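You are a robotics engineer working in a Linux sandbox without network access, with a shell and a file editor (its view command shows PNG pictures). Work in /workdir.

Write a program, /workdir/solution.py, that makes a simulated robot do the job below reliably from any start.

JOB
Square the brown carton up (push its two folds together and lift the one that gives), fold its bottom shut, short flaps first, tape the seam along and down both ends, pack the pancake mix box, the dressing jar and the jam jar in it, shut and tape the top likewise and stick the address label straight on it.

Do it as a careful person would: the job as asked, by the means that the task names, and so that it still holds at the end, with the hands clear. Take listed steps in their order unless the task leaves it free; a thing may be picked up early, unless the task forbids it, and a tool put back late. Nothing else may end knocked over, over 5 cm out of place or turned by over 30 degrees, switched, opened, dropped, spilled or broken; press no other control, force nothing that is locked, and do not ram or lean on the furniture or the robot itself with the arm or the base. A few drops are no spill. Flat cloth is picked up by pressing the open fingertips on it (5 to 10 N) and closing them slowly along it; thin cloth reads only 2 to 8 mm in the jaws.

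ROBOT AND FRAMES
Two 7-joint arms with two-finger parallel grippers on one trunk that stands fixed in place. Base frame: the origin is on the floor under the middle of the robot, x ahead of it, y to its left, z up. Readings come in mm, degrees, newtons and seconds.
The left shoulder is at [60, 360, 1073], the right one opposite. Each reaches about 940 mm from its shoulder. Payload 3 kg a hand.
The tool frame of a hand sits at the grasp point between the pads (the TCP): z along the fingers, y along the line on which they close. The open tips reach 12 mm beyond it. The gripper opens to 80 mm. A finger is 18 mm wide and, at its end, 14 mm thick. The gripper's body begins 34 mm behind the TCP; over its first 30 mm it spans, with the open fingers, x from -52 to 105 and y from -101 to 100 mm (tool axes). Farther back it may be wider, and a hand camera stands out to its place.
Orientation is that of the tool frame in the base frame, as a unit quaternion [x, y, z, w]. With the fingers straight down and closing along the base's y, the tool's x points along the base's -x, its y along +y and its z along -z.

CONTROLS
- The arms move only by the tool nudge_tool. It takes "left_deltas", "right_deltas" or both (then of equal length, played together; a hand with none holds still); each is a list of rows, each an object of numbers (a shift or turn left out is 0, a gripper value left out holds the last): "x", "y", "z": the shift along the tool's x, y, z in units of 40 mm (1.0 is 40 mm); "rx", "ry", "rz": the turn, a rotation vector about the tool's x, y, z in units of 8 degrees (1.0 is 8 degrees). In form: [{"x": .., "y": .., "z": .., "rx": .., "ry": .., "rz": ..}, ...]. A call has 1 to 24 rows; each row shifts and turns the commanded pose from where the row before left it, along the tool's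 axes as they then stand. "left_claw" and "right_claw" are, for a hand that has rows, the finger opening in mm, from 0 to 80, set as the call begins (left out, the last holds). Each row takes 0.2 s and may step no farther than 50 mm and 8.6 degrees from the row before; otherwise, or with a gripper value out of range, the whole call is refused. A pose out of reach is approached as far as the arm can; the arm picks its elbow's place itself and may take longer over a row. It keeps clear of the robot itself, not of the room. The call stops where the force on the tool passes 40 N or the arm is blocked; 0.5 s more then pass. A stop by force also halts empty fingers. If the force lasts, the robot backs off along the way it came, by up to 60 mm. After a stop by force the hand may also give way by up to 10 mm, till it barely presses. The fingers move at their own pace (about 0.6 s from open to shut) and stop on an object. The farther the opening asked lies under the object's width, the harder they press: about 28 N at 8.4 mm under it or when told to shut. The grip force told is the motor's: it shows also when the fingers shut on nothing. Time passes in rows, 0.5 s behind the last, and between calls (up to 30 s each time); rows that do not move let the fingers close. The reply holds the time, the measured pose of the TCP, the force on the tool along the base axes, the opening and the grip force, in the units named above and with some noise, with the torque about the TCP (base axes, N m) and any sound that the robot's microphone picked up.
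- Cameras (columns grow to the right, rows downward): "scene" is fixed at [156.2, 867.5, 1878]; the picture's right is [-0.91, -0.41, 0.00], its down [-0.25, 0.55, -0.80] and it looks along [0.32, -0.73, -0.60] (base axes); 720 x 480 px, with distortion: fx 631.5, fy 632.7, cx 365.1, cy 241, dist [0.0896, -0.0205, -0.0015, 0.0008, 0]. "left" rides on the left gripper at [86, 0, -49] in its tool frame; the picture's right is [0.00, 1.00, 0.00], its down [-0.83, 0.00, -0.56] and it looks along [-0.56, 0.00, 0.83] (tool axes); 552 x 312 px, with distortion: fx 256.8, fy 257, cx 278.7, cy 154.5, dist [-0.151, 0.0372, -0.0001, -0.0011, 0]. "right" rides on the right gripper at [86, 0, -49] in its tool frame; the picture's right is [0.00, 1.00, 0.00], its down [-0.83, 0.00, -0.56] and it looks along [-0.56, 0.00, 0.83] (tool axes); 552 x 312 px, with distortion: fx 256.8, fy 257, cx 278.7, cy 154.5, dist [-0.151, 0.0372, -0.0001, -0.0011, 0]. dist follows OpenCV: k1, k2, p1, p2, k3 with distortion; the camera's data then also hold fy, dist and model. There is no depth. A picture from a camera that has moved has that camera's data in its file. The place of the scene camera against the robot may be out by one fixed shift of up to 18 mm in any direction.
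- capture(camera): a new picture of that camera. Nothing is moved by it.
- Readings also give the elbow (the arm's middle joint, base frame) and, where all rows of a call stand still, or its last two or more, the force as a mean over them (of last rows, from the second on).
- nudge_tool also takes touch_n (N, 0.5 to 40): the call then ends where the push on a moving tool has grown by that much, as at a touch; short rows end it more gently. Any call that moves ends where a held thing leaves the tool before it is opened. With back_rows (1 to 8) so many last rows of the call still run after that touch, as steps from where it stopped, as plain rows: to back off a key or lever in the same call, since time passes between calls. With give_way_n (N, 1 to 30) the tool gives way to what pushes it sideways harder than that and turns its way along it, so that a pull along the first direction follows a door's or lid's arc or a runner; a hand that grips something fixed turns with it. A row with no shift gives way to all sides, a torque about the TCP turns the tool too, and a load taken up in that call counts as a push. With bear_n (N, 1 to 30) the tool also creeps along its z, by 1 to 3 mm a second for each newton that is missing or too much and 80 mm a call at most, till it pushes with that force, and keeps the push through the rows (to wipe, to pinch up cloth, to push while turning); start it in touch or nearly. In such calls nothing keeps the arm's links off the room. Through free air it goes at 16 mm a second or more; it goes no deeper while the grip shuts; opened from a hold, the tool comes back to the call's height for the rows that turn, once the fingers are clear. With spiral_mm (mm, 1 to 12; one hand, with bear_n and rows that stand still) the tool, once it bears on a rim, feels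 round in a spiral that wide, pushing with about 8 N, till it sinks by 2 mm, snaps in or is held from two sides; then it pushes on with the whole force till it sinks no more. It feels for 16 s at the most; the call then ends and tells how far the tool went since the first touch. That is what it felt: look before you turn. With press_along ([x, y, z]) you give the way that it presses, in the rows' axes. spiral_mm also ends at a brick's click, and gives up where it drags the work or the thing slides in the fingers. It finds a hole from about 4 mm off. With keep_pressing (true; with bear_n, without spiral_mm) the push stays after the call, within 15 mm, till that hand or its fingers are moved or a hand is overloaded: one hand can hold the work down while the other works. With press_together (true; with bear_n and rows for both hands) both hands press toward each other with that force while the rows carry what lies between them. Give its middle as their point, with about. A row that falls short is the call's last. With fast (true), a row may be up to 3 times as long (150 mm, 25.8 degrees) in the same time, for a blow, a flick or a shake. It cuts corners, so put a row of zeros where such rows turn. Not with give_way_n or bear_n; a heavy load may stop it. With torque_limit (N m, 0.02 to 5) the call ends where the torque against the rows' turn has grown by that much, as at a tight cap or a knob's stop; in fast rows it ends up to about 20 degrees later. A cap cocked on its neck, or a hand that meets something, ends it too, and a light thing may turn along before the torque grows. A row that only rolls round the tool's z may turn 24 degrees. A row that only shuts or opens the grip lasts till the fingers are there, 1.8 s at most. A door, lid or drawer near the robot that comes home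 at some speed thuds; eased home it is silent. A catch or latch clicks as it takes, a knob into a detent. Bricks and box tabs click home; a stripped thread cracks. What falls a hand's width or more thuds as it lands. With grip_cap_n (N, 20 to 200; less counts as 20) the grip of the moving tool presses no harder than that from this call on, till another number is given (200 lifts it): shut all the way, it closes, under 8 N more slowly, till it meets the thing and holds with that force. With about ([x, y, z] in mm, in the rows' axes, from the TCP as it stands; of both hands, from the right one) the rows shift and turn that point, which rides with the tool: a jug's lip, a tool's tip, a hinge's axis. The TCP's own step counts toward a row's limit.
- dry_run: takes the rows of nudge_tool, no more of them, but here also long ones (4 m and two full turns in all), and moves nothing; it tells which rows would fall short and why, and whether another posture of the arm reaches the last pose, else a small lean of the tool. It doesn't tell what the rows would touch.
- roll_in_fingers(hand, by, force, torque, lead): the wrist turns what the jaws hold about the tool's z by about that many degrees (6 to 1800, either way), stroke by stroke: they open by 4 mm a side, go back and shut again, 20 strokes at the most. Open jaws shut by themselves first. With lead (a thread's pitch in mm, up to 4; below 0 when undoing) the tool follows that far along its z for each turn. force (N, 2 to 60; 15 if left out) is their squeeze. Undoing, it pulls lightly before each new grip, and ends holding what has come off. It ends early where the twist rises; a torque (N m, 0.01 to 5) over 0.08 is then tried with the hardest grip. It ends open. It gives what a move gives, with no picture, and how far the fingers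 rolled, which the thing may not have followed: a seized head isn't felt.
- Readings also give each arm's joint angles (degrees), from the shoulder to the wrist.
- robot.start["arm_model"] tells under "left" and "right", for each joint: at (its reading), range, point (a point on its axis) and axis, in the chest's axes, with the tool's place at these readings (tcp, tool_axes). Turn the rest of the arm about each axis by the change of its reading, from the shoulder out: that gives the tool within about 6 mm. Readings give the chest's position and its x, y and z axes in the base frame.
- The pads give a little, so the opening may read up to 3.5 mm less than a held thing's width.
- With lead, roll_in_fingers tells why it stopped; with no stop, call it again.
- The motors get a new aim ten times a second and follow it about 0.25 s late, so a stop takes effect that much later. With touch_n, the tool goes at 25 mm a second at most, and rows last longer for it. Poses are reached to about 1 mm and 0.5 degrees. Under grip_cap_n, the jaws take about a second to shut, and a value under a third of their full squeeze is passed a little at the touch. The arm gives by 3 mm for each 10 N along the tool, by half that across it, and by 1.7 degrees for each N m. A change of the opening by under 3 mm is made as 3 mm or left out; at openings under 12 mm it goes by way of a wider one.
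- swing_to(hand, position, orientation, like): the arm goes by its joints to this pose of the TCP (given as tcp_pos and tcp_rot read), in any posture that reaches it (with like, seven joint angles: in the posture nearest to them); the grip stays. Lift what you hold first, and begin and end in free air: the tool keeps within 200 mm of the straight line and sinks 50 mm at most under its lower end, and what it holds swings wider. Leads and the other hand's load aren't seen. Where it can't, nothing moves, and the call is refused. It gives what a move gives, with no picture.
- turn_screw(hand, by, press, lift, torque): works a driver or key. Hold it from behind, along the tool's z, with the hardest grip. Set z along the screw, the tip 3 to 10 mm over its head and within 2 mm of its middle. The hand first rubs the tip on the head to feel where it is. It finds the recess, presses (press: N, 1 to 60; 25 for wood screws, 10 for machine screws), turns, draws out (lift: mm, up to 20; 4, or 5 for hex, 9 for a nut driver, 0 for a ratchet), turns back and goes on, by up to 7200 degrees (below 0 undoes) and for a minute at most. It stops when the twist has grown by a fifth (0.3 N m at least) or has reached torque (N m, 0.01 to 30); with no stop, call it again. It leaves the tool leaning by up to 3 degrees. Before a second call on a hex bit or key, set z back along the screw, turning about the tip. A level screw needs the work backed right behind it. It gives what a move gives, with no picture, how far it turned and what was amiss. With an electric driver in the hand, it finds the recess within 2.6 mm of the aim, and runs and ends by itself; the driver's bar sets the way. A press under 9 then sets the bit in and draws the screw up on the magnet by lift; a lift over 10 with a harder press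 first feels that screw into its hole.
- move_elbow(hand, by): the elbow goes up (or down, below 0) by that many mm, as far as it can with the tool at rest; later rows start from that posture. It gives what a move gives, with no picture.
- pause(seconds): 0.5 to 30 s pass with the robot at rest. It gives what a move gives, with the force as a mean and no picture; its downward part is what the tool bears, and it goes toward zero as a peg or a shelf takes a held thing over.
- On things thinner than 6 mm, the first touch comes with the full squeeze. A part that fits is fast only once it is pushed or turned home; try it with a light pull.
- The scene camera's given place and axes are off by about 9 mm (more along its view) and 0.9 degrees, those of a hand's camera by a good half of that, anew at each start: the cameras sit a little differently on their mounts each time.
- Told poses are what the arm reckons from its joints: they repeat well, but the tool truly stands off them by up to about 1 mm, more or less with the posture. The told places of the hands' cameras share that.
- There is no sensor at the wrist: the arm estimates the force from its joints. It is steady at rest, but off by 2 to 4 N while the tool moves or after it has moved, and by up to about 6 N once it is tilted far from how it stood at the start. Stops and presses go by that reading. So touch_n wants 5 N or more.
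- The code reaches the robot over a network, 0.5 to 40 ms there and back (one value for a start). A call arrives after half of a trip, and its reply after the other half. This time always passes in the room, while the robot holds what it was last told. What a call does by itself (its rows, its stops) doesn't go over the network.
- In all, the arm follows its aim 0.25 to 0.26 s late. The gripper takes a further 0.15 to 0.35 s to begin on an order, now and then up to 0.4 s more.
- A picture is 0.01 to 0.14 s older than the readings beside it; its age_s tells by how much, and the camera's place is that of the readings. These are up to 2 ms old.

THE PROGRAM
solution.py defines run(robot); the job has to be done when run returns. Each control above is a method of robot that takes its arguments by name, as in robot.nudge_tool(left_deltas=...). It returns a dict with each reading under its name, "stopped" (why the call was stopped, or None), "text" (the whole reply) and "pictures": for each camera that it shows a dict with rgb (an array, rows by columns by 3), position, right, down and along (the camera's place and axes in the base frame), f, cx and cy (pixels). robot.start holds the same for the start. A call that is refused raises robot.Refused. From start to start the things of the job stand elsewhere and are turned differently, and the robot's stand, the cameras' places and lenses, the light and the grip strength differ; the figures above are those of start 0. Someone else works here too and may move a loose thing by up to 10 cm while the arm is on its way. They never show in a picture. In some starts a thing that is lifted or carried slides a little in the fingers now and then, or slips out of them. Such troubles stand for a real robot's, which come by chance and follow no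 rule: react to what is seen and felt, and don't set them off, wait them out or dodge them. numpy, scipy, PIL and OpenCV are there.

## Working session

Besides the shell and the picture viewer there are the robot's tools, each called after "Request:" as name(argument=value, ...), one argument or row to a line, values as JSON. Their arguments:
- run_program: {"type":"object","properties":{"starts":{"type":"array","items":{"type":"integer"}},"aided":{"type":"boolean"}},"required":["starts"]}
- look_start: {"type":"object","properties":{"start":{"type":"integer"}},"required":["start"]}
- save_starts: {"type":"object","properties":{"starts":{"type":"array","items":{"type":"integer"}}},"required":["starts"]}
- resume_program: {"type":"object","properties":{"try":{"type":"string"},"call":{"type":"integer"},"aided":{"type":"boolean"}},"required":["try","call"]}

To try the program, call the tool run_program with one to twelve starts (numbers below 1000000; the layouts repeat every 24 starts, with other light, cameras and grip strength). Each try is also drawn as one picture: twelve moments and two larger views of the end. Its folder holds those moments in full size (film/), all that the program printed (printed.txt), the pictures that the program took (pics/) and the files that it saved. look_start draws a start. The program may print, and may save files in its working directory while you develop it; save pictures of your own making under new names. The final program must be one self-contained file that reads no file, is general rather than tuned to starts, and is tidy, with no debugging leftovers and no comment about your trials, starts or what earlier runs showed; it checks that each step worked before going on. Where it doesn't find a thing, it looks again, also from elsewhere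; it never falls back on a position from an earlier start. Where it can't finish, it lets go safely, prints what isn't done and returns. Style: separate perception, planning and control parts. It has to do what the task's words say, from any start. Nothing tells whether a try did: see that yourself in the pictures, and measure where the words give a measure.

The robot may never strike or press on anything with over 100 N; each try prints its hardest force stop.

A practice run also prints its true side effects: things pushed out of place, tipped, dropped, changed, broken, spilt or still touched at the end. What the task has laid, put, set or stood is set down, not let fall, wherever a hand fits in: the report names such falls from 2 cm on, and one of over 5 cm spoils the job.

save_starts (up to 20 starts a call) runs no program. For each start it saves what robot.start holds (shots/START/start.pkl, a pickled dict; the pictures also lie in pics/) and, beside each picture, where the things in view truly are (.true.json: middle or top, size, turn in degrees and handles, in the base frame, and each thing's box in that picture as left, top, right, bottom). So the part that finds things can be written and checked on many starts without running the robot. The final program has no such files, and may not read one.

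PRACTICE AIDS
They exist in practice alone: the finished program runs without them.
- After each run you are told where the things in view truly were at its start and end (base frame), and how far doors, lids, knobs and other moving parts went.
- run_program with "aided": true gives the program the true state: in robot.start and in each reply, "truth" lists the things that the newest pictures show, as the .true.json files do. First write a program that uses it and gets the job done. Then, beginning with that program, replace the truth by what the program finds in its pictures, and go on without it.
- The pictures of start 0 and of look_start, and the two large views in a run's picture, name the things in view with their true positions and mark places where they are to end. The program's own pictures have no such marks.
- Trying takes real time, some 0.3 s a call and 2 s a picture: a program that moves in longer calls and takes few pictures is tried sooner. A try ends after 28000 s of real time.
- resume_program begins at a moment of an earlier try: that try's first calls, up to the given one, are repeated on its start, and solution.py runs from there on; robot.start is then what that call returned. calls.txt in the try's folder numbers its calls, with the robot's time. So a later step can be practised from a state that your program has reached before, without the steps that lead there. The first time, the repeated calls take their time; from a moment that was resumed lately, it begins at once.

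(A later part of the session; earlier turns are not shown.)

```bash
cd /workdir; cat src/20_pictures.py src/25_eyes.py
```

```text
# =============================================================================================
# Perception: pictures, and outlines that are fitted to them
# =============================================================================================

GREY, BROWN, YELLOW, GREEN, RED, ORANGE, WHITE, DARK, CREAM, ANY = range(10)
COLOURS = {             # hue, saturation, and brightness against the table's: limits for none, full, full, none
    GREY: (None, (-1, 0, 0.09, 0.16), (0.4, 0.6, 1.25, 1.5)),
    BROWN: ((14, 23, 42, 50), (0.22, 0.33, 0.72, 0.85), (0.1, 0.25, 8, 9)),
    YELLOW: ((37, 43, 60, 68), (0.3, 0.45, 1, 2), (0.6, 0.9, 8, 9)),
    GREEN: ((70, 90, 150, 170), (0.08, 0.18, 1, 2), (0.1, 0.25, 8, 9)),
    RED: ((-25, -14, 10, 18), (0.3, 0.45, 1, 2), (0.3, 0.6, 8, 9)),
    ORANGE: ((14, 21, 38, 45), (0.5, 0.62, 1, 2), (0.5, 0.8, 8, 9)),
    WHITE: (None, (-1, 0, 0.1, 0.2), (1.05, 1.25, 8, 9)),
    DARK: (None, (-1, 0, 0.3, 0.5), (-1, 0, 0.6, 0.8)),
    CREAM: (None, (0, 0.04, 0.25, 0.35), (0.8, 1.05, 8, 9)),
    ANY: (None, None, None),
}


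def shifted(pose, change, about=None):
    """A pose shifted along x and y and turned about the upright through a point."""
    about, spin = pose.p if about is None else about, turn(Z, change[2])
    return Pose(about + spin @ (pose.p - about) + level(change), spin @ pose.R)


class Outline:
    """Points on the edges of faces, each with the edge's direction, the way into the face and the face's colour."""

    def __init__(self, points, along, inward, colours):
        self.points, self.along, self.inward, self.colours = points, along, inward, colours

    @staticmethod
    def join(outlines):
        return Outline(*(np.concatenate(parts) for parts in zip(*(vars(outline).values() for outline in outlines))))

    @staticmethod
    def lines(corners, colour, spacing=9, normal=Z):
        """Edges from corner to corner, anticlockwise round a face."""
        edges = []
        for a, b in zip(np.array(corners[:-1], float), np.array(corners[1:], float)):
            count = max(2, round(np.linalg.norm(b - a) / spacing))
            along = np.tile(unit(b - a), (count, 1))
            edges.append(Outline(a + np.outer((np.arange(count) + 0.5) / count, b - a), along, np.cross(normal, along), np.full(count, colour)))
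        return Outline.join(edges)

    @staticmethod
    def rectangle(x, y, z, colour, spacing=9):
        return Outline.lines([(x[i], y[j], z) for i, j in ((0, 0), (1, 0), (1, 1), (0, 1), (0, 0))], colour, spacing)

    @staticmethod
    def circle(middle, radius, colour, count=28):
        outward = np.array([heading(360 * k / count) for k in range(count)])
        return Outline(middle + radius * outward, np.cross(Z, outward), -outward, np.full(count, colour))

    def placed(self, pose):
        return Outline(pose.outer(self.points), self.along @ pose.R.T, self.inward @ pose.R.T, self.colours)

    def part(self, chosen):
        return Outline(*(values[chosen] for values in vars(self).values()))


class View:
    """A picture of a hand's camera, with its colours measured against the table's grey."""

    def __init__(self, picture, mount, table_points):
        left, _, right = np.linalg.svd(np.column_stack([picture[axis] for axis in ('right', 'down', 'along')]))
        self.told = Pose(picture['position'], left @ right)
        self.camera = self.told @ mount
        self.focus, self.middle = vec(picture['f'], picture['fy']), vec(picture['cx'], picture['cy'])
        self.lens = picture['dist']
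        self.rgb = cv2.GaussianBlur(picture['rgb'].astype(np.float32), (0, 0), 0.7)
        self.clear = self.mask(picture['hiding'])
        self.rgb /= self.table_colour(table_points)
        hue, saturation, brightness = cv2.split(cv2.cvtColor(self.rgb, cv2.COLOR_RGB2HSV))
        self.shares = np.ones((len(COLOURS), *hue.shape), np.float32) * self.clear
        for colour, limits in COLOURS.items():
            for values, limit in zip((wrap(hue), saturation, brightness), limits):
                self.shares[colour] *= np.interp(values, limit, (0, 1, 1, 0)) if limit else 1

    def project(self, points, camera=None):
        local = (camera or self.camera).inner(points)
        flat = np.clip(local[..., :2] / np.maximum(local[..., 2:], 1), -3, 3)
        x, y, (k1, k2, p1, p2, k3) = flat[..., 0], flat[..., 1], self.lens
        r = x * x + y * y
        radial = 1 + r * (k1 + r * (k2 + r * k3))
        bent = np.stack([x * radial + 2 * p1 * x * y + p2 * (r + 2 * x * x), y * radial + p1 * (r + 2 * y * y) + 2 * p2 * x * y], -1)
        return bent * self.focus + self.middle

    def scale(self, points):
        """Pixels to the mm."""
        return self.focus[0] / np.maximum((points - self.camera.p) @ self.camera.z, 40)

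    def mask(self, balls):
        """1 where the picture is not hidden by these balls."""
        clear = np.zeros(self.rgb.shape[:2], np.float32)
        clear[3:-3, 3:-3] = 1
        for ball in balls[self.camera.inner(balls[:, :3])[:, 2] > balls[:, 3]]:
            rim = Pose(ball[:3], axes(ball[:3] - self.camera.p, self.camera.y)).outer(Outline.circle(0 * Z, ball[3] + 2, ANY).points)
            cv2.fillPoly(clear, [self.project(rim).astype(np.int32)], 0)
        return clear

    def pixel(self, uv):
        return (np.clip(uv[..., 1] + 0.5, 0, self.rgb.shape[0] - 1).astype(int),
                np.clip(uv[..., 0] + 0.5, 0, self.rgb.shape[1] - 1).astype(int))

    def share(self, colour, uv):
        return self.shares[(colour, *self.pixel(uv))]

    def table_colour(self, points):
        """The table is the coolest of the light surfaces at these points."""
        pixels = self.pixel(self.project(points))
        colours = self.rgb[pixels][self.clear[pixels] > 0] + 1
        if len(colours) < 30:
            colours = self.rgb[self.clear > 0][::50] + 1
        colours = colours[colours[:, 1] > 0.6 * np.percentile(colours[:, 1], 75)]
        coolness = colours[:, 2] / colours[:, 0]
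        return np.median(colours[coolness >= np.percentile(coolness, 95) - 0.06], axis=0)

    def shows(self, points, solids):
        """Which points are in the picture and not behind a solid."""
        shown = self.share(ANY, self.project(points)) > 0
        for solid in solids:
            start = solid.pose.inner(points)
            sight = solid.pose.inner(self.camera.p) - start + 1e-9
            cuts = np.array([(side * (solid.half - 0.6) - start) / sight for side in (-1, 1)])
            enters, leaves = cuts.min(axis=0).max(axis=1), cuts.max(axis=0).min(axis=1)
            shown &= (enters > leaves) | (leaves < 0) | (enters > 1)
        return shown

    def trace(self, points, along, inward):
        """Where edge points lie in the picture, and the ways out of their faces there."""
        uv = self.project(points)
        direction = self.project(points + along) - uv
        normal = direction[..., ::-1] * (1, -1) / (np.linalg.norm(direction, axis=-1, keepdims=True) + 1e-9)
        return uv, normal * np.where((normal * (self.project(points + inward) - uv)).sum(axis=-1, keepdims=True) > 0, -1, 1)

    def evidence(self, points, along, inward, colours, slack):
        """How much each edge point has its colour within and another one without, slack mm from it."""
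        uv, normal = self.trace(points, along, inward)
        across = normal * np.maximum(1.6, slack * self.scale(points))[..., None]
        within, without = self.rgb[self.pixel(uv - across)], self.rgb[self.pixel(uv + across)]
        contrast = np.abs(within - without).sum(axis=-1) / (within + without + 0.2).sum(axis=-1)
        return self.share(colours, uv - across) * self.share(ANY, uv + across) * np.tanh(contrast / 0.1)

    def edges(self, outline, reach):
        """For each edge point the clearest edge within reach pixels: its place, its normal and how clear it is."""
        uv, normal = self.trace(outline.points, outline.along, outline.inward)
        offsets = np.arange(-reach - 3, reach + 3.1, 0.5)
        line = uv[:, None] + normal[:, None] * offsets[:, None]
        profile = sum(cv2.remap(self.rgb, (line + normal[:, None, ::-1] * (aside, -aside)).astype(np.float32), None, cv2.INTER_LINEAR)
                      for aside in (-1.5, 0, 1.5))
        slope = np.linalg.norm(profile[:, 2:] - profile[:, :-2], axis=-1) / 3
        before, peak, after = slope[:, 4:-6], slope[:, 5:-5], slope[:, 6:-4]
        clearness = np.tanh(peak / 0.08) * (peak >= np.maximum(before, after)) * self.share(outline.colours[:, None], line[:, 2:-10])
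        best = (np.arange(len(uv)), (clearness * (1 - 0.4 * (offsets[6:-6] / reach) ** 2)).argmax(axis=1))
        finer = (after - before)[best] / (4 * (2 * peak - before - after)[best] + 1e-9)
        return uv + normal * (offsets[6:-6][best[1]] + np.clip(finer, -0.25, 0.25))[:, None], normal, clearness[best]


def search(outline, about, views, shifts, turns, step):
    """The change (x, y, turn about a point) with which an outline suits the views best; step is that of the shifts."""
    changes = np.array([(*shift[:2], angle) for shift in shifts for angle in turns], float)
    steps = vec(step, step, turns[1] - turns[0] if len(turns) > 1 else 0)
    around = np.unique(np.array(list(itertools.product((-1, 0, 1), repeat=3))) * (steps > 0), axis=0)
    local = np.stack([outline.points - about, outline.along, outline.inward])

    def suits(changes):
        spins = np.array([turn(Z, angle).T for angle in changes[:, 2]])
        points, along, inward = local[:, None] @ spins
        points = points + about + (changes * (1, 1, 0))[:, None]
        return sum(view.evidence(points, along, inward, outline.colours, 0.8 * steps[0]).sum(axis=1) for view in views)
    while True:
        scores = np.concatenate([suits(changes[first:first + 2000]) for first in range(0, len(changes), 2000)])
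        changes = changes[np.argsort(-scores)[:24]]
        if steps[0] <= 2.5:
            return changes[0]
        steps /= 2
        changes = np.unique((changes[:, None] + around * steps).reshape(-1, 3), axis=0)


def adjust(model, spreads, views, shown, reaches=(4, 3, 2, 2)):
    """Fits the changes of a model to the edges in the views, and tells for each view which edge points agree.

    model(changes) gives the outline and the cameras; shown tells which of its points each view shows."""
    changes, spreads = np.zeros(len(spreads)), np.array(spreads, float)
    used = [k for k in range(len(views)) if shown[k].any()]
    for reach in reaches if used else ():
        outline, cameras = model(changes)
        for view, camera in zip(views, cameras):
            view.camera = camera
        found = [views[k].edges(outline.part(shown[k]), reach) for k in used]
        places, normals, clearness = (np.concatenate(parts) for parts in zip(*found))

        def misses(changes):
            outline, cameras = model(changes)
            return ((np.vstack([views[k].project(outline.points[shown[k]], cameras[k]) for k in used]) - places) * normals).sum(axis=1)
        miss = misses(changes)
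        slopes = np.column_stack([misses(changes + 0.1 * one) - miss for one in np.eye(len(changes))]) / 0.1
        step = np.zeros(len(changes))
        for width in (reach, reach / 2, reach / 3, reach / 3):
            weights = clearness / (1 + ((miss + slopes @ step) / width) ** 2) ** 2
            step = -np.linalg.solve(slopes.T * weights @ slopes + np.diag(4 / spreads ** 2),
                                    slopes.T * weights @ miss + 4 * changes / spreads ** 2)
        changes = changes + step
    agreeing = np.zeros(np.shape(shown), bool)
    if used:
        agreeing[np.array(shown)] = (clearness > 0.3) & (np.abs(miss + slopes @ step) < 1.5)
    return changes, agreeing


# =============================================================================================
# Perception: the things
# =============================================================================================

def jar_look(colour):
    return Outline.circle(62.8 * Z, 24.2, colour), JAR_HEIGHT * Z, colour, 0


def gun_outline():
    """The ring of the roll, the top of the handle and the end of the roller."""
    hub = vec(36.6, 10.7, 54.1)
    core = Outline.circle(hub, 38.1, ORANGE)
    handle = Outline.lines([(-34, -7.5, 43.5), (-151.4, -7.5, 43.5), (-151.4, -26.8, 43.5), (-34, -26.8, 43.5)], RED, 7)
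    return Outline.join([Outline(core.points, core.along, -core.inward, core.colours), Outline.circle(hub, 53.6, ORANGE), handle,
                         Outline.circle(vec(141.6, -50.9, 54.2), 12, DARK, 10)])


LABEL_OUTLINE = Outline.rectangle((-58, 58), (-38.2, 38.2), 0.8, WHITE)
LABEL_MIDDLE = LABEL_END + X * LABEL_LENGTH / 2
LOOKS = {               # each thing's outline, a point on it with its colour, and how far it may be turned on the table
    PANCAKE: (Outline.rectangle((-52.8, 52.8), (-27, 27), 40.7, YELLOW), PANCAKE_SIZE[2] * Z, YELLOW, 90),
    DRESSING: jar_look(GREEN),
    JAM: jar_look(RED),
    GUN: (gun_outline(), GUN_HUB, RED, 180),
    FEEDER: (LABEL_OUTLINE.placed(Pose(LABEL_MIDDLE)), LABEL_MIDDLE, WHITE, 75),
    LEAFLET: (Outline.lines([(-5, 210, 190), (-69.6, 210, 5), (-69.6, -210, 5), (-5, -210, 190)], CREAM, 20, vec(-0.94, 0, 0.33)),
              vec(-30, 0, 90), ANY, 20),
    TABLE: (Outline.rectangle((-TABLE_DEPTH / 2, TABLE_DEPTH / 2), (-TABLE_WIDTH / 2, TABLE_WIDTH / 2), 0, GREY, 45), 0 * Z, ANY, 60),
}


@functools.lru_cache()
def plate_outline(wall, flap):
    """Both faces of a wall, or of a flap without its hinge."""
    half, height = (WIDTH / 2, SHORT_HINGE) if wall % 2 else (LENGTH / 2, LONG_HINGE)
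    corners = ([(2 - half, 0), (2 - half, FLAP), (half - 2, FLAP), (half - 2, 0)] if flap
               else [(-half, -height), (-half, height), (half, height), (half, -height), (-half, -height)])
    return Outline.join([Outline.lines([(x, face * CARD / 2, z) for x, z in corners], BROWN, 12, Y) for face in (-1, 1)])


def flap_outline(carton, wall, angle=None, end=1):
    return plate_outline(wall, True).placed(carton.flap(wall, angle, end))


def carton_outline(carton):
    """The walls and the upper flaps, and the lower ones too while it lies."""
    return Outline.join([plate_outline(k, False).placed(carton.wall(k)) for k in range(4)]
                        + [flap_outline(carton, k, end=end) for k in range(4) for end in ((1,) if carton.stands() else (1, -1))])


def grid(reach_x, reach_y, step):
    return np.array([(x, y, 0) for x in np.arange(-(reach_x // step), reach_x // step + 1) * step
                     for y in np.arange(-(reach_y // step), reach_y // step + 1) * step], float)


class Eyes:
    """Keeps the room up to date from the pictures of the hands' cameras."""

    def __init__(self, room):
        self.room = room
        self.mounts = dict.fromkeys(HANDS, Pose((0, 0, 0)))

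    def view(self, picture):
        table = self.room.places.get(TABLE, BEFORE_ROBOT)
        return View(picture, self.mounts[picture['hand']], table.outer(grid(TABLE_DEPTH / 2 - 10, TABLE_WIDTH / 2 - 10, 12)))

    def outline(self, name, thing):
        return carton_outline(thing) if name == CARTON else LOOKS[name][0].placed(thing)

    def shown(self, name, thing, view):
        """Which points of a thing's outline a view should show.  The red and green edges are round and show only as contours."""
        outline = self.outline(name, thing)
        solids = self.room.solids(name, TABLE) + (thing.solids() if name == CARTON else [])
        contour = (outline.inward * (outline.points - view.camera.p)).sum(axis=1) < 15
        return view.shows(outline.points, solids) & (contour | ~np.isin(outline.colours, (RED, GREEN)))

    @staticmethod
    def convincing(shown, agreeing, least=0.45):
        return agreeing.sum() >= max(9, least * np.sum(shown))

    def spots(self, views, colour, height, step):
        """The points over the table at which some view shows a colour."""
        points = self.room.places[TABLE].outer(grid(TABLE_DEPTH / 2, TABLE_WIDTH / 2, step)) * (1, 1, 0) + height * Z
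        return points[np.max([view.share(colour, view.project(points)) for view in views], axis=0) > 0.5]

    def seek(self, name, views, guess, reach=2000, step=8):
        """Looks for a thing within reach of a guessed place.  Returns its place, or None."""
        outline, anchor, colour, freedom = LOOKS[name]
        about = guess.outer(anchor)
        shifts = grid(reach, reach, step) if colour == ANY else self.spots(views, colour, about[2], step) - about
        shifts = shifts[np.linalg.norm(shifts, axis=1) <= reach]
        if not len(shifts):
            return None
        turns = span(-freedom, freedom, math.degrees(1.4 * step / np.linalg.norm(outline.points - anchor, axis=1).max())) if freedom else [0]
        place = shifted(guess, search(outline.placed(guess), about, views, shifts, turns, step), about)
        shown, cameras = [self.shown(name, place, view) for view in views], [view.camera for view in views]
        change, agreeing = adjust(lambda change: (outline.placed(shifted(place, change)), cameras), (9, 9, 5 if freedom else 0.01), views, shown)
        self.report(name, shifted(place, change), views, shown, agreeing)
        return shifted(place, change) if self.convincing(shown, agreeing, 0.25 if len(views) > 1 else 0.45) else None

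    def report(self, *_):
        pass

    def survey(self, pictures):
        """Finds what it can of the table and the things on it.  Returns whether that is all of them."""
        places, table = self.room.places, self.seek(TABLE, [self.view(picture) for picture in pictures], BEFORE_ROBOT, 330, 36)
        if table is None:
            return False
        places[TABLE] = table
        views = [self.view(picture) for picture in pictures]
        found = {LEAFLET: self.seek(LEAFLET, views, table @ Pose((TABLE_DEPTH / 2 - 70, TABLE_WIDTH / 4, 0)), 130, 16)}
        found.update({name: self.seek(name, views, table) for name in (FEEDER, GUN, *GOODS)})
        places.update({name: place for name, place in found.items() if place})
        self.room.carton = self.seek_flat(views, Carton.lying(table, 2), 60)
        return all(found.values()) and self.room.carton is not None

    def seek_flat(self, views, guess, freedom):
        """Looks for the flat carton all over the table."""
        about = guess.floor().at(0, -WIDTH / 2, 2 * CARD)
        shifts = self.spots(views, BROWN, about[2], 20) - about
        if not len(shifts):
            return None
        rim = Outline.rectangle((-ON_FLAPS, ON_FLAPS), (-LENGTH / 2 - WIDTH, LENGTH / 2), 2 * CARD, BROWN, 25).placed(guess.floor())
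        change = search(rim, about, views, shifts, span(-freedom, freedom, 6), 20)
        return self.fit_carton(guess.changed(pose=shifted(guess.pose, change, about)), views)

    def calibrate(self, pictures):
        """Finds how the right camera truly sits on its mount, so that all things agree in all pictures."""
        views, room = [self.view(picture) for picture in pictures], self.room
        things, mount = {**room.places, CARTON: room.carton}, self.mounts['right']

        def changed(changes):
            moved = {name: thing.changed(pose=shifted(thing.pose, change)) if name == CARTON else shifted(thing, change)
                     for (name, thing), change in zip(things.items(), changes[6:].reshape(-1, 3))}
            return moved, mount @ Pose(changes[:3], from_rotvec(np.radians(changes[3:6])))

        def model(changes):
            moved, mount = changed(changes)
            return Outline.join([self.outline(*item) for item in moved.items()]), [view.told @ mount for view in views]
        shown = [np.concatenate([self.shown(name, thing, view) for name, thing in things.items()]) for view in views]
        spreads = [5] * 3 + [0.6] * 3 + [value for name in things for value in (9, 9, 0.01 if name in (DRESSING, JAM) else 3)]
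        changes, agreeing = adjust(model, spreads, views, shown, (12, 10, 8, 6, 4, 3, 2, 2))
        moved, self.mounts['right'] = changed(changes)
        self.report('all', model(changes)[0], views, shown, agreeing)
        room.carton = moved.pop(CARTON)
        room.places.update(moved)

    def locate(self, name, picture, reach=170):
        place = self.seek(name, [self.view(picture)], self.room.places[name], reach, 6)
        if place:
            self.room.places[name] = place
        return place is not None

    def fit_carton(self, carton, views):
        """The carton near a guess that suits the views best, or None."""
        flaps = 8 if carton.stands() and carton.upper != SHUT else 0.01
        skew = 5 if carton.skew > 10 and SHUT not in (carton.upper, carton.lower) else 0.01
        cameras = [view.camera for view in views]

        def changed(changes):
            return Carton(shifted(carton.pose, changes), carton.upper + changes[3:7], carton.lower, carton.skew + changes[7])
        shown = [self.shown(CARTON, carton, view) for view in views]
        changes, agreeing = adjust(lambda changes: (carton_outline(changed(changes)), cameras), (9, 9, 4, *[flaps] * 4, skew), views, shown)
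        self.report(CARTON, changed(changes), views, shown, agreeing)
        return changed(changes * ([1] * 3 + [flaps > 1] * 4 + [skew > 1])) if self.convincing(shown, agreeing, 0.25) else None

    def suits(self, outline, solids, view):
        """How well a view bears out those points of an outline that it should show."""
        outline = outline.part(view.shows(outline.points, solids))
        return (view.evidence(outline.points, outline.along, outline.inward, outline.colours, 2) - 0.25).sum()

    def inspect(self, picture):
        """Finds the carton near where, and about as, it is expected."""
        carton, view, others = self.room.carton, self.view(picture), self.room.solids(CARTON, TABLE)
        if carton.skew < 10:
            found = self.seek_flat([view], carton, 30)
        else:
            for reach, step in ((110, 10), (10, 5)):
                outline = carton_outline(carton).part(self.shown(CARTON, carton, view)).part(slice(None, None, 2))
                change = search(outline, carton.pose.p, [view], grid(reach, reach, step), span(-reach / 5, reach / 5, step / 2.5), step)
                carton = carton.changed(pose=shifted(carton.pose, change))
                for wall in (LEFT, RIGHT, FAR, NEAR) if carton.stands() else ():
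                    def score(angle):
                        changed = carton.with_flap(wall, angle)
                        return self.suits(flap_outline(changed, wall), changed.solids() + others, view) - abs(angle - self.room.carton.upper[wall]) / 12
                    carton = carton.with_flap(wall, max([carton.upper[wall], *range(-81, 91, 3)], key=score))
            found = self.fit_carton(carton, [view])
        self.room.carton = found or self.room.carton
        return found is not None
```

```bash
cd /workdir; cat src/30_arms.py src/40_plans.py
```

```text
# =============================================================================================
# Planning: the arms
# =============================================================================================

TIP_CAMERA_SIDE, TIP_FAR_SIDE = vec(9, 0, 12), vec(-9, 0, 12)      # edges of the fingertips, tool frame
HAND_BALLS = np.array(                                             # x, y, z, radius in the tool frame
    [(0, y, -56, 24) for y in range(-80, 81, 20)]
    + [(0, -45, -85, 30), (0, 0, -85, 32), (0, 45, -85, 30), (-38, 0, -58, 19), (-38, 0, -72, 19),
       (88, 0, -62, 25), (52, 0, -75, 15), (0, 0, -125, 46), (0, -55, -122, 32), (0, 55, -122, 32),
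       (0, 0, -170, 48), (0, 0, -210, 54)], float)
STRAIGHT_ELBOW = 30            # the fourth joint's reading when the arm is stretched
ENOUGH_MARGIN = 22             # degrees from the joints' limits beyond which nothing is gained
ENOUGH_ROOM = 25               # mm from obstacles beyond which nothing is gained
STRIDE = 35, 9                 # mm and degrees between the poses at which a path is checked
NO_LOAD = np.zeros((0, 4))


def finger_balls(opening):
    return np.array([(0, side * (opening / 2 + out), z, radius) for side in (-1, 1)
                     for out, z, radius in ((7, 3, 9), (9, -10, 11), (13, -24, 13))], float)


class Arm:
    """The kinematics of one arm, worked out for many postures at once."""

    def __init__(self, model, chest):
        self.zero = np.array(model['at'], float)
        self.limits = np.array(model['range'], float)
        self.limits[3, 0] = STRAIGHT_ELBOW
        self.points = chest.outer(model['point'])
        self.axes = np.array([unit(chest.R @ axis) for axis in model['axis']])
        self.tool = chest @ Pose(model['tcp'], np.array(model['tool_axes'], float).T)
        self.cross = np.array([np.cross(np.eye(3), axis) for axis in self.axes])
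        self.shoulder = self.points[0]

    def chain(self, q):
        """The tool's places and orientations, and the joints' points and axes."""
        angles = np.radians(q - self.zero)[:, :, None, None]
        spins = np.eye(3) + np.sin(angles) * self.cross + (1 - np.cos(angles)) * (self.cross @ self.cross)
        R, t = np.broadcast_to(np.eye(3), (len(q), 3, 3)), np.zeros((len(q), 3))
        points, directions = np.empty((len(q), 7, 3)), np.empty((len(q), 7, 3))
        for i in range(7):
            points[:, i], directions[:, i] = R @ self.points[i] + t, R @ self.axes[i]
            R = R @ spins[:, i]
            t = points[:, i] - R @ self.points[i]
        return R @ self.tool.p + t, R @ self.tool.R, points, directions

    def nearer(self, q, pose):
        """The least joint motion toward a pose, and how far off the tool was (mm)."""
        p, R, points, directions = self.chain(q)
        Q = pose.R @ R.transpose(0, 2, 1)
        spin = np.stack([Q[:, 2, 1] - Q[:, 1, 2], Q[:, 0, 2] - Q[:, 2, 0], Q[:, 1, 0] - Q[:, 0, 1]], 1) / 2
        size = np.linalg.norm(spin, axis=1) + 1e-12
        spin *= (np.arctan2(size, (np.trace(Q, axis1=1, axis2=2) - 1) / 2) / size)[:, None]
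        error = np.hstack([(pose.p - p) / 300, spin])
        J = np.concatenate([np.cross(directions, p[:, None] - points) / 300, directions], 2)
        step = np.degrees(J @ np.linalg.solve(J.transpose(0, 2, 1) @ J + 4e-4 * np.eye(6), error[:, :, None]))[:, :, 0]
        step *= np.minimum(1, 25 / (np.abs(step).max(axis=1, keepdims=True) + 1e-9))
        return q + step, 300 * np.linalg.norm(error, axis=1)

    def postures(self, pose, count=90):
        """Different postures that reach a pose."""
        q = np.random.RandomState(0).uniform(self.limits[:, 0] * 0.85, self.limits[:, 1] * 0.85, (count, 7))
        q[:, 1], q[:, 3] = np.abs(q[:, 1]) * 0.8, 100
        for _ in range(32):
            q, off = self.nearer(q, pose)
            q = np.clip(q, self.limits[:, 0] + 4, self.limits[:, 1] - 4)
        kept = []
        for posture in q[off < 1]:
            if all(np.abs(posture - other).max() > 8 for other in kept):
                kept.append(posture)
        return np.array(kept).reshape(-1, 7)

    def follow(self, q, path):
        """The postures along a path (steps, postures, joints) and each one's least margin to the limits."""
        trail, lost = [q], np.zeros(len(q), bool)
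        for pose in subdivide([path], *STRIDE)[0]:
            for _ in range(3):
                q, off = self.nearer(q, pose)
            lost |= (off > 3) | (np.abs(q - trail[-1]).max(axis=1) > 35)
            trail.append(q)
            if lost.all():
                break
        trail = np.array(trail)
        return trail, np.where(lost, -99, self.margin(trail).min(axis=0))

    def margin(self, q):
        return np.minimum(q - self.limits[:, 0], self.limits[:, 1] - q).min(axis=-1)

    def balls(self, q, extra=NO_LOAD):
        """The middles and radii of balls that cover forearm, wrist, hand and what rides on the tool."""
        p, R, points, directions = self.chain(q)
        riding = np.vstack([HAND_BALLS, extra])
        elbow, wrist, across = points[:, 3], points[:, 5], directions[:, 5]
        links = [(wrist, 58), (wrist + 70 * across, 52), (wrist + (elbow - wrist) * 0.25 + 60 * across, 48),
                 ((elbow + wrist) / 2, 62), (wrist + (elbow - wrist) * 0.75, 66), (elbow, 80)]
        middles = np.concatenate([np.stack([middle for middle, _ in links], 1),
                                  p[:, None] + riding[:, :3] @ R.transpose(0, 2, 1)], 1)
        return middles, np.concatenate([[radius for _, radius in links], riding[:, 3]])

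    def sweep(self, q, path):
        """The arm's balls at each pose of a path that it follows from one posture."""
        trail = self.follow(q, path)[0][:, 0]
        return self.balls(trail[np.minimum(np.arange(len(path)), len(trail) - 1)])

    def room(self, trail, solids, extra=NO_LOAD, other=None):
        """For each posture's trail, the least distance to the solids and to the other arm's balls (still or in step)."""
        middles, radii = self.balls(trail.reshape(-1, 7), extra)
        own = len(radii) - len(extra)
        least = np.minimum(clearance(middles, [solid for solid in solids if not solid.support], radii),
                           clearance(middles[:, :own], [solid for solid in solids if solid.support], radii[:own]))
        least, middles = least.reshape(trail.shape[:2]), middles.reshape(*trail.shape[:2], -1, 3)
        for k, radius in enumerate(other[1] if other else ()):
            apart = np.linalg.norm(middles - other[0][:, None, None, k], axis=-1) - radii - radius
            least = np.minimum(least, apart.min(axis=-1))
        return least.min(axis=0)

    def rate(self, q, path, solids, extra=NO_LOAD, other=None):
        """How well each posture follows a path; at 0 it meets a limit or an obstacle."""
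        if not len(q):
            return np.zeros(0)
        trail, margin = self.follow(q, path)
        score = np.minimum(margin, ENOUGH_MARGIN)
        able = margin > 0
        if able.any():
            room = self.room(trail[:, able], solids, extra, other)
            score[able] = np.minimum(score[able], 3 + room) + np.minimum(room, ENOUGH_ROOM) / 10 + score[able] / 10
        return score

    def best_rating(self, path, solids=(), extra=NO_LOAD):
        return self.rate(self.postures(path[0]), path, solids, extra).max(initial=-99)


def tilt_and_twist(R):
    """An orientation as a tilt from straight down (rotation vector) and a twist about the fingers."""
    axis = np.cross(-Z, R[:, 2])
    size = np.linalg.norm(axis)
    tilt = axis / size * math.atan2(size, -R[2, 2]) if size > 1e-9 else np.zeros(3)
    return tilt, bearing((DOWN.T @ from_rotvec(-tilt) @ R)[:, 0])


def crossings(start, end):
    """Ways from one pose to another that keep the fingers as low as they can, twisting either way round."""
    (tilt0, twist0), (tilt1, twist1) = tilt_and_twist(start.R), tilt_and_twist(end.R)
    short = wrap(twist1 - twist0)
    for twist in (short, short - math.copysign(360, short)):
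        if abs(twist) < 320:
            count = max(3, math.ceil(abs(twist) / 30))
            yield [Pose(start.p + (end.p - start.p) * share,
                        from_rotvec(tilt0 + (tilt1 - tilt0) * share) @ DOWN @ turn(Z, twist0 + twist * share))
                   for share in np.linspace(0, 1, count + 1)]


class Routes:
    """Finds ways through free air for one arm, from where it stands."""

    HEIGHTS = (0, 960, 1040, 1120, 1200)
    GOOD = 18

    def __init__(self, arm, q, start, solids, extra, other):
        self.arm, self.q, self.start = arm, q, start
        self.solids, self.extra, self.other = solids, extra, other

    def toward(self, goal, rate):
        """Yields (poses before a swing, the swing's posture or None, poses after), the best first.

        rate tells how good the postures are in which the arm may arrive."""
        found, tried = [], set()
        for height in self.HEIGHTS:
            lifted, hover = (pose.at_height(max(height, pose.p[2])) for pose in (self.start, goal))
            if (lifted.p[2], hover.p[2]) in tried:
                continue
            tried.add((lifted.p[2], hover.p[2]))
            for crossing in self.direct(lifted, hover):
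                way = crossing + [goal]
                rating, q = self.travel(self.q, [self.start] + way)
                if rating[0] > 0:
                    rating = min(rating[0], rate(q)[0])
                    if rating >= self.GOOD:
                        yield [], None, way
                    else:
                        found.append((rating, ([], None, way)))
            if 1000 < height < 1200:
                found += self.swings(lifted, hover, goal, rate)
        found.sort(key=lambda entry: -entry[0])
        yield from (route for rating, route in found[:8] if rating > 0)

    def direct(self, lifted, hover):
        """Straight crossings, then ones that bend toward the robot, to the arm's own side or away from the robot."""
        outward = unit(level((lifted.p + hover.p) / 2 - self.arm.shoulder))
        aside = np.cross(Z, outward) * np.sign(self.arm.shoulder[1])
        for bend in (0 * Z, -110 * outward, 160 * aside, 70 * outward, 160 * aside - 110 * outward):
            for crossing in crossings(lifted, hover):
                shares = np.linspace(0, 1, len(crossing))
                yield [pose.moved(bend * sin(180 * share)) for pose, share in zip(crossing, shares)]

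    def travel(self, q, way):
        """Rates a way through free air.  Where it starts or ends near something, it may stay that near."""
        trail, margin = self.arm.follow(q, way)
        if (margin <= 0).all():
            return margin, trail[-1]
        return np.minimum(np.minimum(margin + 8, 30), self.clearness(trail)), trail[-1]

    def clearness(self, trail):
        room, *ends = (self.arm.room(part, self.solids, self.extra, self.other) for part in (trail, trail[:1], trail[-1:]))
        return np.where(room >= np.maximum(np.minimum(*ends), -8) - 1, 30, room - 6)

    def swings(self, lifted, hover, goal, rate):
        rating, q = self.travel(self.q, [self.start, lifted])
        postures = self.arm.postures(hover)
        if rating[0] <= 0 or not len(postures):
            return []
        ratings, arrived = self.travel(postures, [hover, goal])
        ratings = np.minimum(ratings, rate(arrived))
        trail = q + (postures - q) * np.linspace(0, 1, 25)[:, None, None]
        ratings = np.minimum(ratings, self.clearness(trail) - 8) - np.abs(postures - q).max(axis=1) / 60
        return [(rating, ([lifted], posture, [hover, goal])) for rating, posture in zip(ratings, postures)]


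# =============================================================================================
# Planning: the paths of the steps
# =============================================================================================

SIDES = {'left': 1, 'right': -1}
LONG_WALLS = {'left': LEFT, 'right': RIGHT}


def by_hand(pairs):
    return {hand: [pair[hand] for pair in pairs] for hand in pairs[0]}


# ---- squaring the carton up

def fold_grip(floor, skew, left_push, right_push):
    """Fingertips in the notches of both folds.  The left hand leans out as the wall rises toward its camera."""
    lean = ramp(skew, (15, 30, 45, 60, 70, 90), (10, 12, 25, 38, 45, 63))
    left_height = max(CARD, 1.5 + 18 * sin(lean), 2 + 61 * sin(lean) - 56 * cos(lean))
    crease = floor.at(0, -LENGTH / 2, CARD)
    left = crease + floor.y * math.sqrt(LENGTH ** 2 - (left_height - CARD) ** 2) + Z * (left_height - CARD)
    right = crease + (Z * sin(skew) - floor.y * cos(skew)) * (WIDTH - right_push)
    return {'left': Pose.touching(left + unit(right - left) * left_push, leaning(-floor.y, lean), TIP_CAMERA_SIDE),
            'right': Pose.touching(right, leaning(floor.y, 10), TIP_CAMERA_SIDE)}


def fold_approach(floor):
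    apart = fold_grip(floor, 2, -7, -7)
    return {hand: [pose.raised(110), pose.raised(12), pose] for hand, pose in apart.items()}


def fold_lift(start, goal):
    """The folds are pushed together and the right one is lifted, while the carton is slid to its goal."""
    pairs = [fold_grip(start, 2, 8, 8)]
    for skew in span(6, 90, 4):
        push = ramp(skew, (6, 15, 30, 45, 70, 78), (8, 6, 4, 3, 3, 1))
        pairs.append(fold_grip(start.toward(goal, ramp(skew, (20, 86), (0, 1))), skew, push, push))
    return by_hand(pairs + [fold_grip(goal, 90, 1, 4)])


def fold_release(floor):
    pose = fold_grip(floor, 90, 1, 4)['left']
    return [pose.moved(floor.y * 8 - Z * 3), pose.moved(floor.y * 22 - Z * 2), pose.moved(floor.y * 45 + Z * 60),
            pose.moved(floor.y * 60 + Z * 200)]


def fold_arc(floor, first, last):
    """The right fingertips alone carry their fold on, bearing on it so that the carton stays put."""
    return [fold_grip(floor, skew, 0, ramp(skew, (90, 115, 133), (4, 2.5, 1.5)) if last > first else -1)['right']
            for skew in span(first, last, 4)]


# ---- standing it up

def flap_pinch(carton, aside, camera):
    """A level hand on the edge of the uppermost flap of the lying tube."""
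    flap = carton.flap(LEFT)
    pointing = turn(Z, -20) @ -flap.z
    return Pose(flap.at(0, 0, FLAP - 11) + carton.floor().y * aside, axes(pointing, camera * np.cross(Z, pointing)))


def standing_up(carton, place):
    """The carton's poses from lying to standing on its flaps at a place."""
    floor, poses = carton.floor(), []
    swivel = wrap(place.yaw - floor.yaw + 90, 180)
    swivel += 180 if swivel < 0 else 0
    for share in np.linspace(0, 1, 13):
        tip = 90 * ramp(share, (0, 0.7), (0, 1))
        under = (WIDTH / 2 + CARD) * cos(tip) + ON_FLAPS * sin(tip)
        middle = floor.p + (place.p - floor.p) * share + Z * (under + 25)
        poses.append(Pose(middle, turn(Z, swivel * ramp(share, (0.1, 1), (0, 1))) @ turn(floor.y, tip) @ carton.pose.R))
    return poses + [poses[-1].raised(-19), poses[-1].raised(-26.5)]


# ---- folding the flaps

def short_fold(carton, wall, angle, press):
    """The shut right fingertips ride on the free edge of a short flap."""
    inward = -carton.wall(wall).y
    edge = carton.flap(wall, min(angle, 90)).at(0, CARD / 2, FLAP) + carton.pose.y * 15 - inward * 6
    sunk = press + 56 * math.tan(math.radians(max(0, angle - 90)))
    return Pose.touching(edge - Z * sunk, leaning(carton.pose.y, 28), TIP_FAR_SIDE)


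def short_folding(carton, wall):
    first = carton.upper[wall]
    touch = short_fold(carton, wall, first, 0)
    fold = [short_fold(carton, wall, angle, ramp(angle, (0, 20, 45, 90), (6, 4.5, 2, 0.5)))
            for angle in span(first, 110, 5)]
    back = [short_fold(carton, wall, angle, -2) for angle in span(100, 40, 10)]
    return [touch.raised(35), touch.raised(4)], fold, back + [back[-1].raised(40)]


def short_hold(carton):
    """The open right fingertips hold both short flaps down."""
    return Pose.touching(carton.pose.at(0, 15, SHORT_HINGE + CARD / 2 - 0.5), leaning(carton.pose.y, 28), TIP_FAR_SIDE)


def long_fold(carton, hand, angle, press):
    """Shut fingertips ride on the free edge of a long flap; the left ones keep clear of the holding hand."""
    along, out, back = (-85, 35, 35) if hand == 'left' else (25, 30, 5)
    box, wall = carton.pose, LONG_WALLS[hand]
    pointing = -Z - carton.wall(wall).y * math.tan(math.radians(out)) + box.x * math.tan(math.radians(back))
    edge = carton.flap(wall, angle).at(0, CARD / 2, FLAP) + box.x * along
    return Pose.touching(edge - Z * press, axes(pointing, -box.x), TIP_CAMERA_SIDE)


def long_folding(carton, hand, first, last):
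    return [long_fold(carton, hand, angle, ramp(angle, (-30, 0, 20, 45, 90), (3, 4.5, 5.5, 2.5, 0)))
            for angle in span(first, last, 5)]


def seam_press(carton, depth=7):
    """The left fingertips astride the seam, at its near end."""
    lid = carton.lid()
    return Pose.touching(lid.at(-82, 0, -depth), leaning(-lid.x, -35), TIP_CAMERA_SIDE)


def side_press(carton, depth=9):
    """The left fingertips on the left flap, beside the gun's track."""
    lid = carton.lid()
    return Pose.touching(lid.at(20, 52, -depth), leaning(lid.y, -45), TIP_CAMERA_SIDE)


# ---- turning it over

def wall_press(middle, side, angle, cone, press):
    """Fingertips on a long wall; the wrist points toward the robot at angle 0 and straight up at 90."""
    outward = side * middle.y
    wrist = outward * sin(cone) + (Z * sin(angle) - middle.x * cos(angle)) * cos(cone)
    return Pose.touching(middle.p + outward * (WIDTH / 2 + CARD - press), axes(-wrist, outward), TIP_FAR_SIDE)


def squeeze(middle, turned, press):
    """The left fingertips are a pivot; the open right ones turn the carton about it."""
    return {'left': wall_press(middle, 1, 75, 50, press), 'right': wall_press(middle, -1, 35 + turned, 45, press)}


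def quarter_turn(start, goal, below, beside):
    """Both hands' poses for a quarter turn; the carton reaches below and beside the pivot by so much."""
    pairs = [squeeze(start, 0, 4), squeeze(start.raised(12), 0, 4)]
    for turned in span(0, 90, 7.5):
        height = start.p[2] - below + below * cos(turned) + beside * sin(turned) + 14
        pairs.append(squeeze(start.toward(goal, turned / 90).at_height(height), turned, 4))
    return by_hand(pairs + [squeeze(goal.raised(5), 90, 4), squeeze(goal.raised(-0.5), 90, 4)])


def turning_over(carton, site):
    """The carton's middle before and after each of two quarter turns, and the hands' paths for them."""
    end, regrip = LENGTH / 2 + CARD, 10
    halfway, last = site.moved(site.x * 15).raised(end), site.raised(ON_BOTTOM + regrip)
    again = halfway.moved(-site.x * regrip)
    return [(carton.pose, halfway, quarter_turn(carton.pose, halfway, ON_FLAPS, end)),
            (again, last, quarter_turn(again, last, end, ON_BOTTOM + regrip))]


# ---- opening the top out for packing

def flap_push(flap, R, reach, face):
    """The fingertips' nearest edge on a flap's inner (-1) or outer (+1) face."""
    tip = min((TIP_CAMERA_SIDE, TIP_FAR_SIDE), key=lambda tip: face * (R @ tip) @ flap.y)
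    return Pose.touching(flap.at(0, face * CARD / 2, reach), R, tip)


def long_spread(carton, angle):
    lean = ramp(-angle, (0, 40, 90), (22, 20, 8))
    return {hand: flap_push(carton.flap(wall, angle), leaning(carton.wall(wall).y, -lean), 63, -1)
            for hand, wall in LONG_WALLS.items()}


def long_gather(carton, angle, lean=35):
    """The fingers lift the spread long flaps by their edges, then push on their outer faces."""
    poses = {}
    for hand, wall in LONG_WALLS.items():
        flap, R = carton.flap(wall, angle), leaning(carton.wall(wall).y, -lean)
        poses[hand] = (Pose.touching(flap.at(0, CARD / 2, FLAP), R, TIP_FAR_SIDE - 14 * Z) if angle < -lean
                       else Pose.touching(flap.at(0, CARD / 2, FLAP - 14), R, TIP_FAR_SIDE))
    return poses


# ---- taping

GUN_HOLD = Pose(GUN_GRIP, axes(-Z, -X))


def gun_pose(lid, along, height, pitch):
    """The gun with its roller's middle at this place over the seam, its handle raised by pitch."""
    forward, up = lid.x * cos(pitch) - Z * sin(pitch), lid.x * sin(pitch) + Z * cos(pitch)
    return Pose.touching(lid.at(along, 0, height), np.column_stack([forward, up, np.cross(forward, up)]), GUN_ROLLER)


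def tape_track(bite=4.5, down=56):
    """Stretches of (along, height, pitch) of the roller: up the far end, along the seam, down the near end."""
    end, gap = LENGTH / 2 + CARD, ROLLER_RADIUS - bite
    far = [(end + gap, height, 95) for height in span(-down, 0, 10)]
    far += [(end + ramp(a, (0, 90), (gap, 11)) * cos(a), ramp(a, (0, 90), (gap, 11)) * sin(a), 95 - a * 20 / 90)
            for a in span(15, 90, 15)]
    top = [(along, 11, ramp(along, (-end, end), (35, 75))) for along in span(end, -end, 12)]
    near = [(-end - ramp(a, (0, 90), (11, gap)) * sin(a), ramp(a, (0, 90), (11, gap)) * cos(a), 35 - a * 50 / 90)
            for a in span(10, 90, 10)]
    near += [(-end - gap, height, -15) for height in span(-8, -down, 10)]
    return far, top, near


def cutting_track(down=56):
    """The roller backs off the near end and the handle rises, till the blade faces the wall."""
    return [(-135, -down, pitch) for pitch in span(-15, 55, 7)]


# ---- labelling

LABEL_ASIDE = -36        # from the seam
LABEL_BALLS = np.array([(x, 0, z, radius) for x in (-20, 20) for z, radius in ((50, 22), (85, 36))], float)


def label_hold(frame, point, pitch, camera):
    """A hand that points along the frame's x and down by pitch, closing in the upright plane."""
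    return Pose(point, axes(frame.x * cos(pitch) - Z * sin(pitch), camera * frame.y))


def label_peeling(feeder, camera):
    pinch = label_hold(feeder, feeder.outer(LABEL_END + (6, 0, 13)), 37, camera)
    lifts = ((0, 10), (8, 30), (25, 60), (45, 90), (50, 130))
    return [pinch.backed(45), pinch] + [pinch.moved(feeder.x * ahead + Z * up) for ahead, up in lifts]


def label_laying(lid, camera):
    """The hanging label's far end is set on a long flap, and the hand comes down in an arc round it."""
    end = lid.at(LABEL_LENGTH / 2, LABEL_ASIDE, 0)
    arc = [label_hold(lid, end + 106 * (Z * sin(angle) - lid.x * cos(angle)), 45, camera) for angle in span(55, 12.5, 5)]
    return [arc[0].raised(50)] + arc


def label_dab(lid, along, depth):
    return Pose.touching(lid.at(along, LABEL_ASIDE, -depth), leaning(-lid.x, 0), 12 * Z)


# ---- taking things

def good_grasp(name, place, camera_side, lean):
    """The fingertips near the top of a good, which leaves the hand high above it."""
    height, aside = (PANCAKE_SIZE[2] - (5 if lean else 0), 0) if name == PANCAKE else (JAR_HEIGHT - 1, -lean / 5)
    return Pose(place.at(0, 0, height) + camera_side * aside, leaning(camera_side, lean))


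def hub_press(gun, shoulder, camera, aside, depth):
    """The fingertips on the near half of the gun's roll, leaning as much as the reach asks for."""
    hub = gun.outer(GUN_HUB)
    outward = level(hub - shoulder)
    lean = ramp(np.linalg.norm(outward), (800, 880, 910), (12, 30, 42))
    return Pose.touching(hub - unit(outward) * 20 - Z * depth, leaning(turn(Z, aside) @ outward * camera, camera * lean),
                         TIP_FAR_SIDE if camera > 0 else TIP_CAMERA_SIDE)


def flat_press(floor, depth):
    """The open fingertips on the middle of the flat carton."""
    return Pose.touching(floor.at(0, -WIDTH / 2, 12 - depth), leaning(-floor.x, 0), 12 * Z)


def riding(pose, places):
    """The poses of a hand that goes with a thing through these places; it has this pose at the first."""
    hold = places[0].inverse() @ pose
    return [place @ hold for place in places]


def load_balls(name, hold):
    """Small balls all over a thing that is held; hold is the tool's pose in the thing's frame."""
    points = hold.inner(np.vstack([solid.surface(55) for solid in SHAPES[name]]))
    return np.column_stack([points, np.full(len(points), 4.0)])


# ---- looking

CAMERA_PLACE, CAMERA_SLANT = vec(86, 0, -49), 34


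def viewpoint(target, azimuth, slant, distance):
    """The hand's pose whose camera looks at a target along azimuth, slanting so far from straight down."""
    sight = heading(azimuth) * sin(slant) - Z * cos(slant)
    return Pose.touching(target - sight * distance, leaning(-heading(azimuth), CAMERA_SLANT - slant), CAMERA_PLACE)
```

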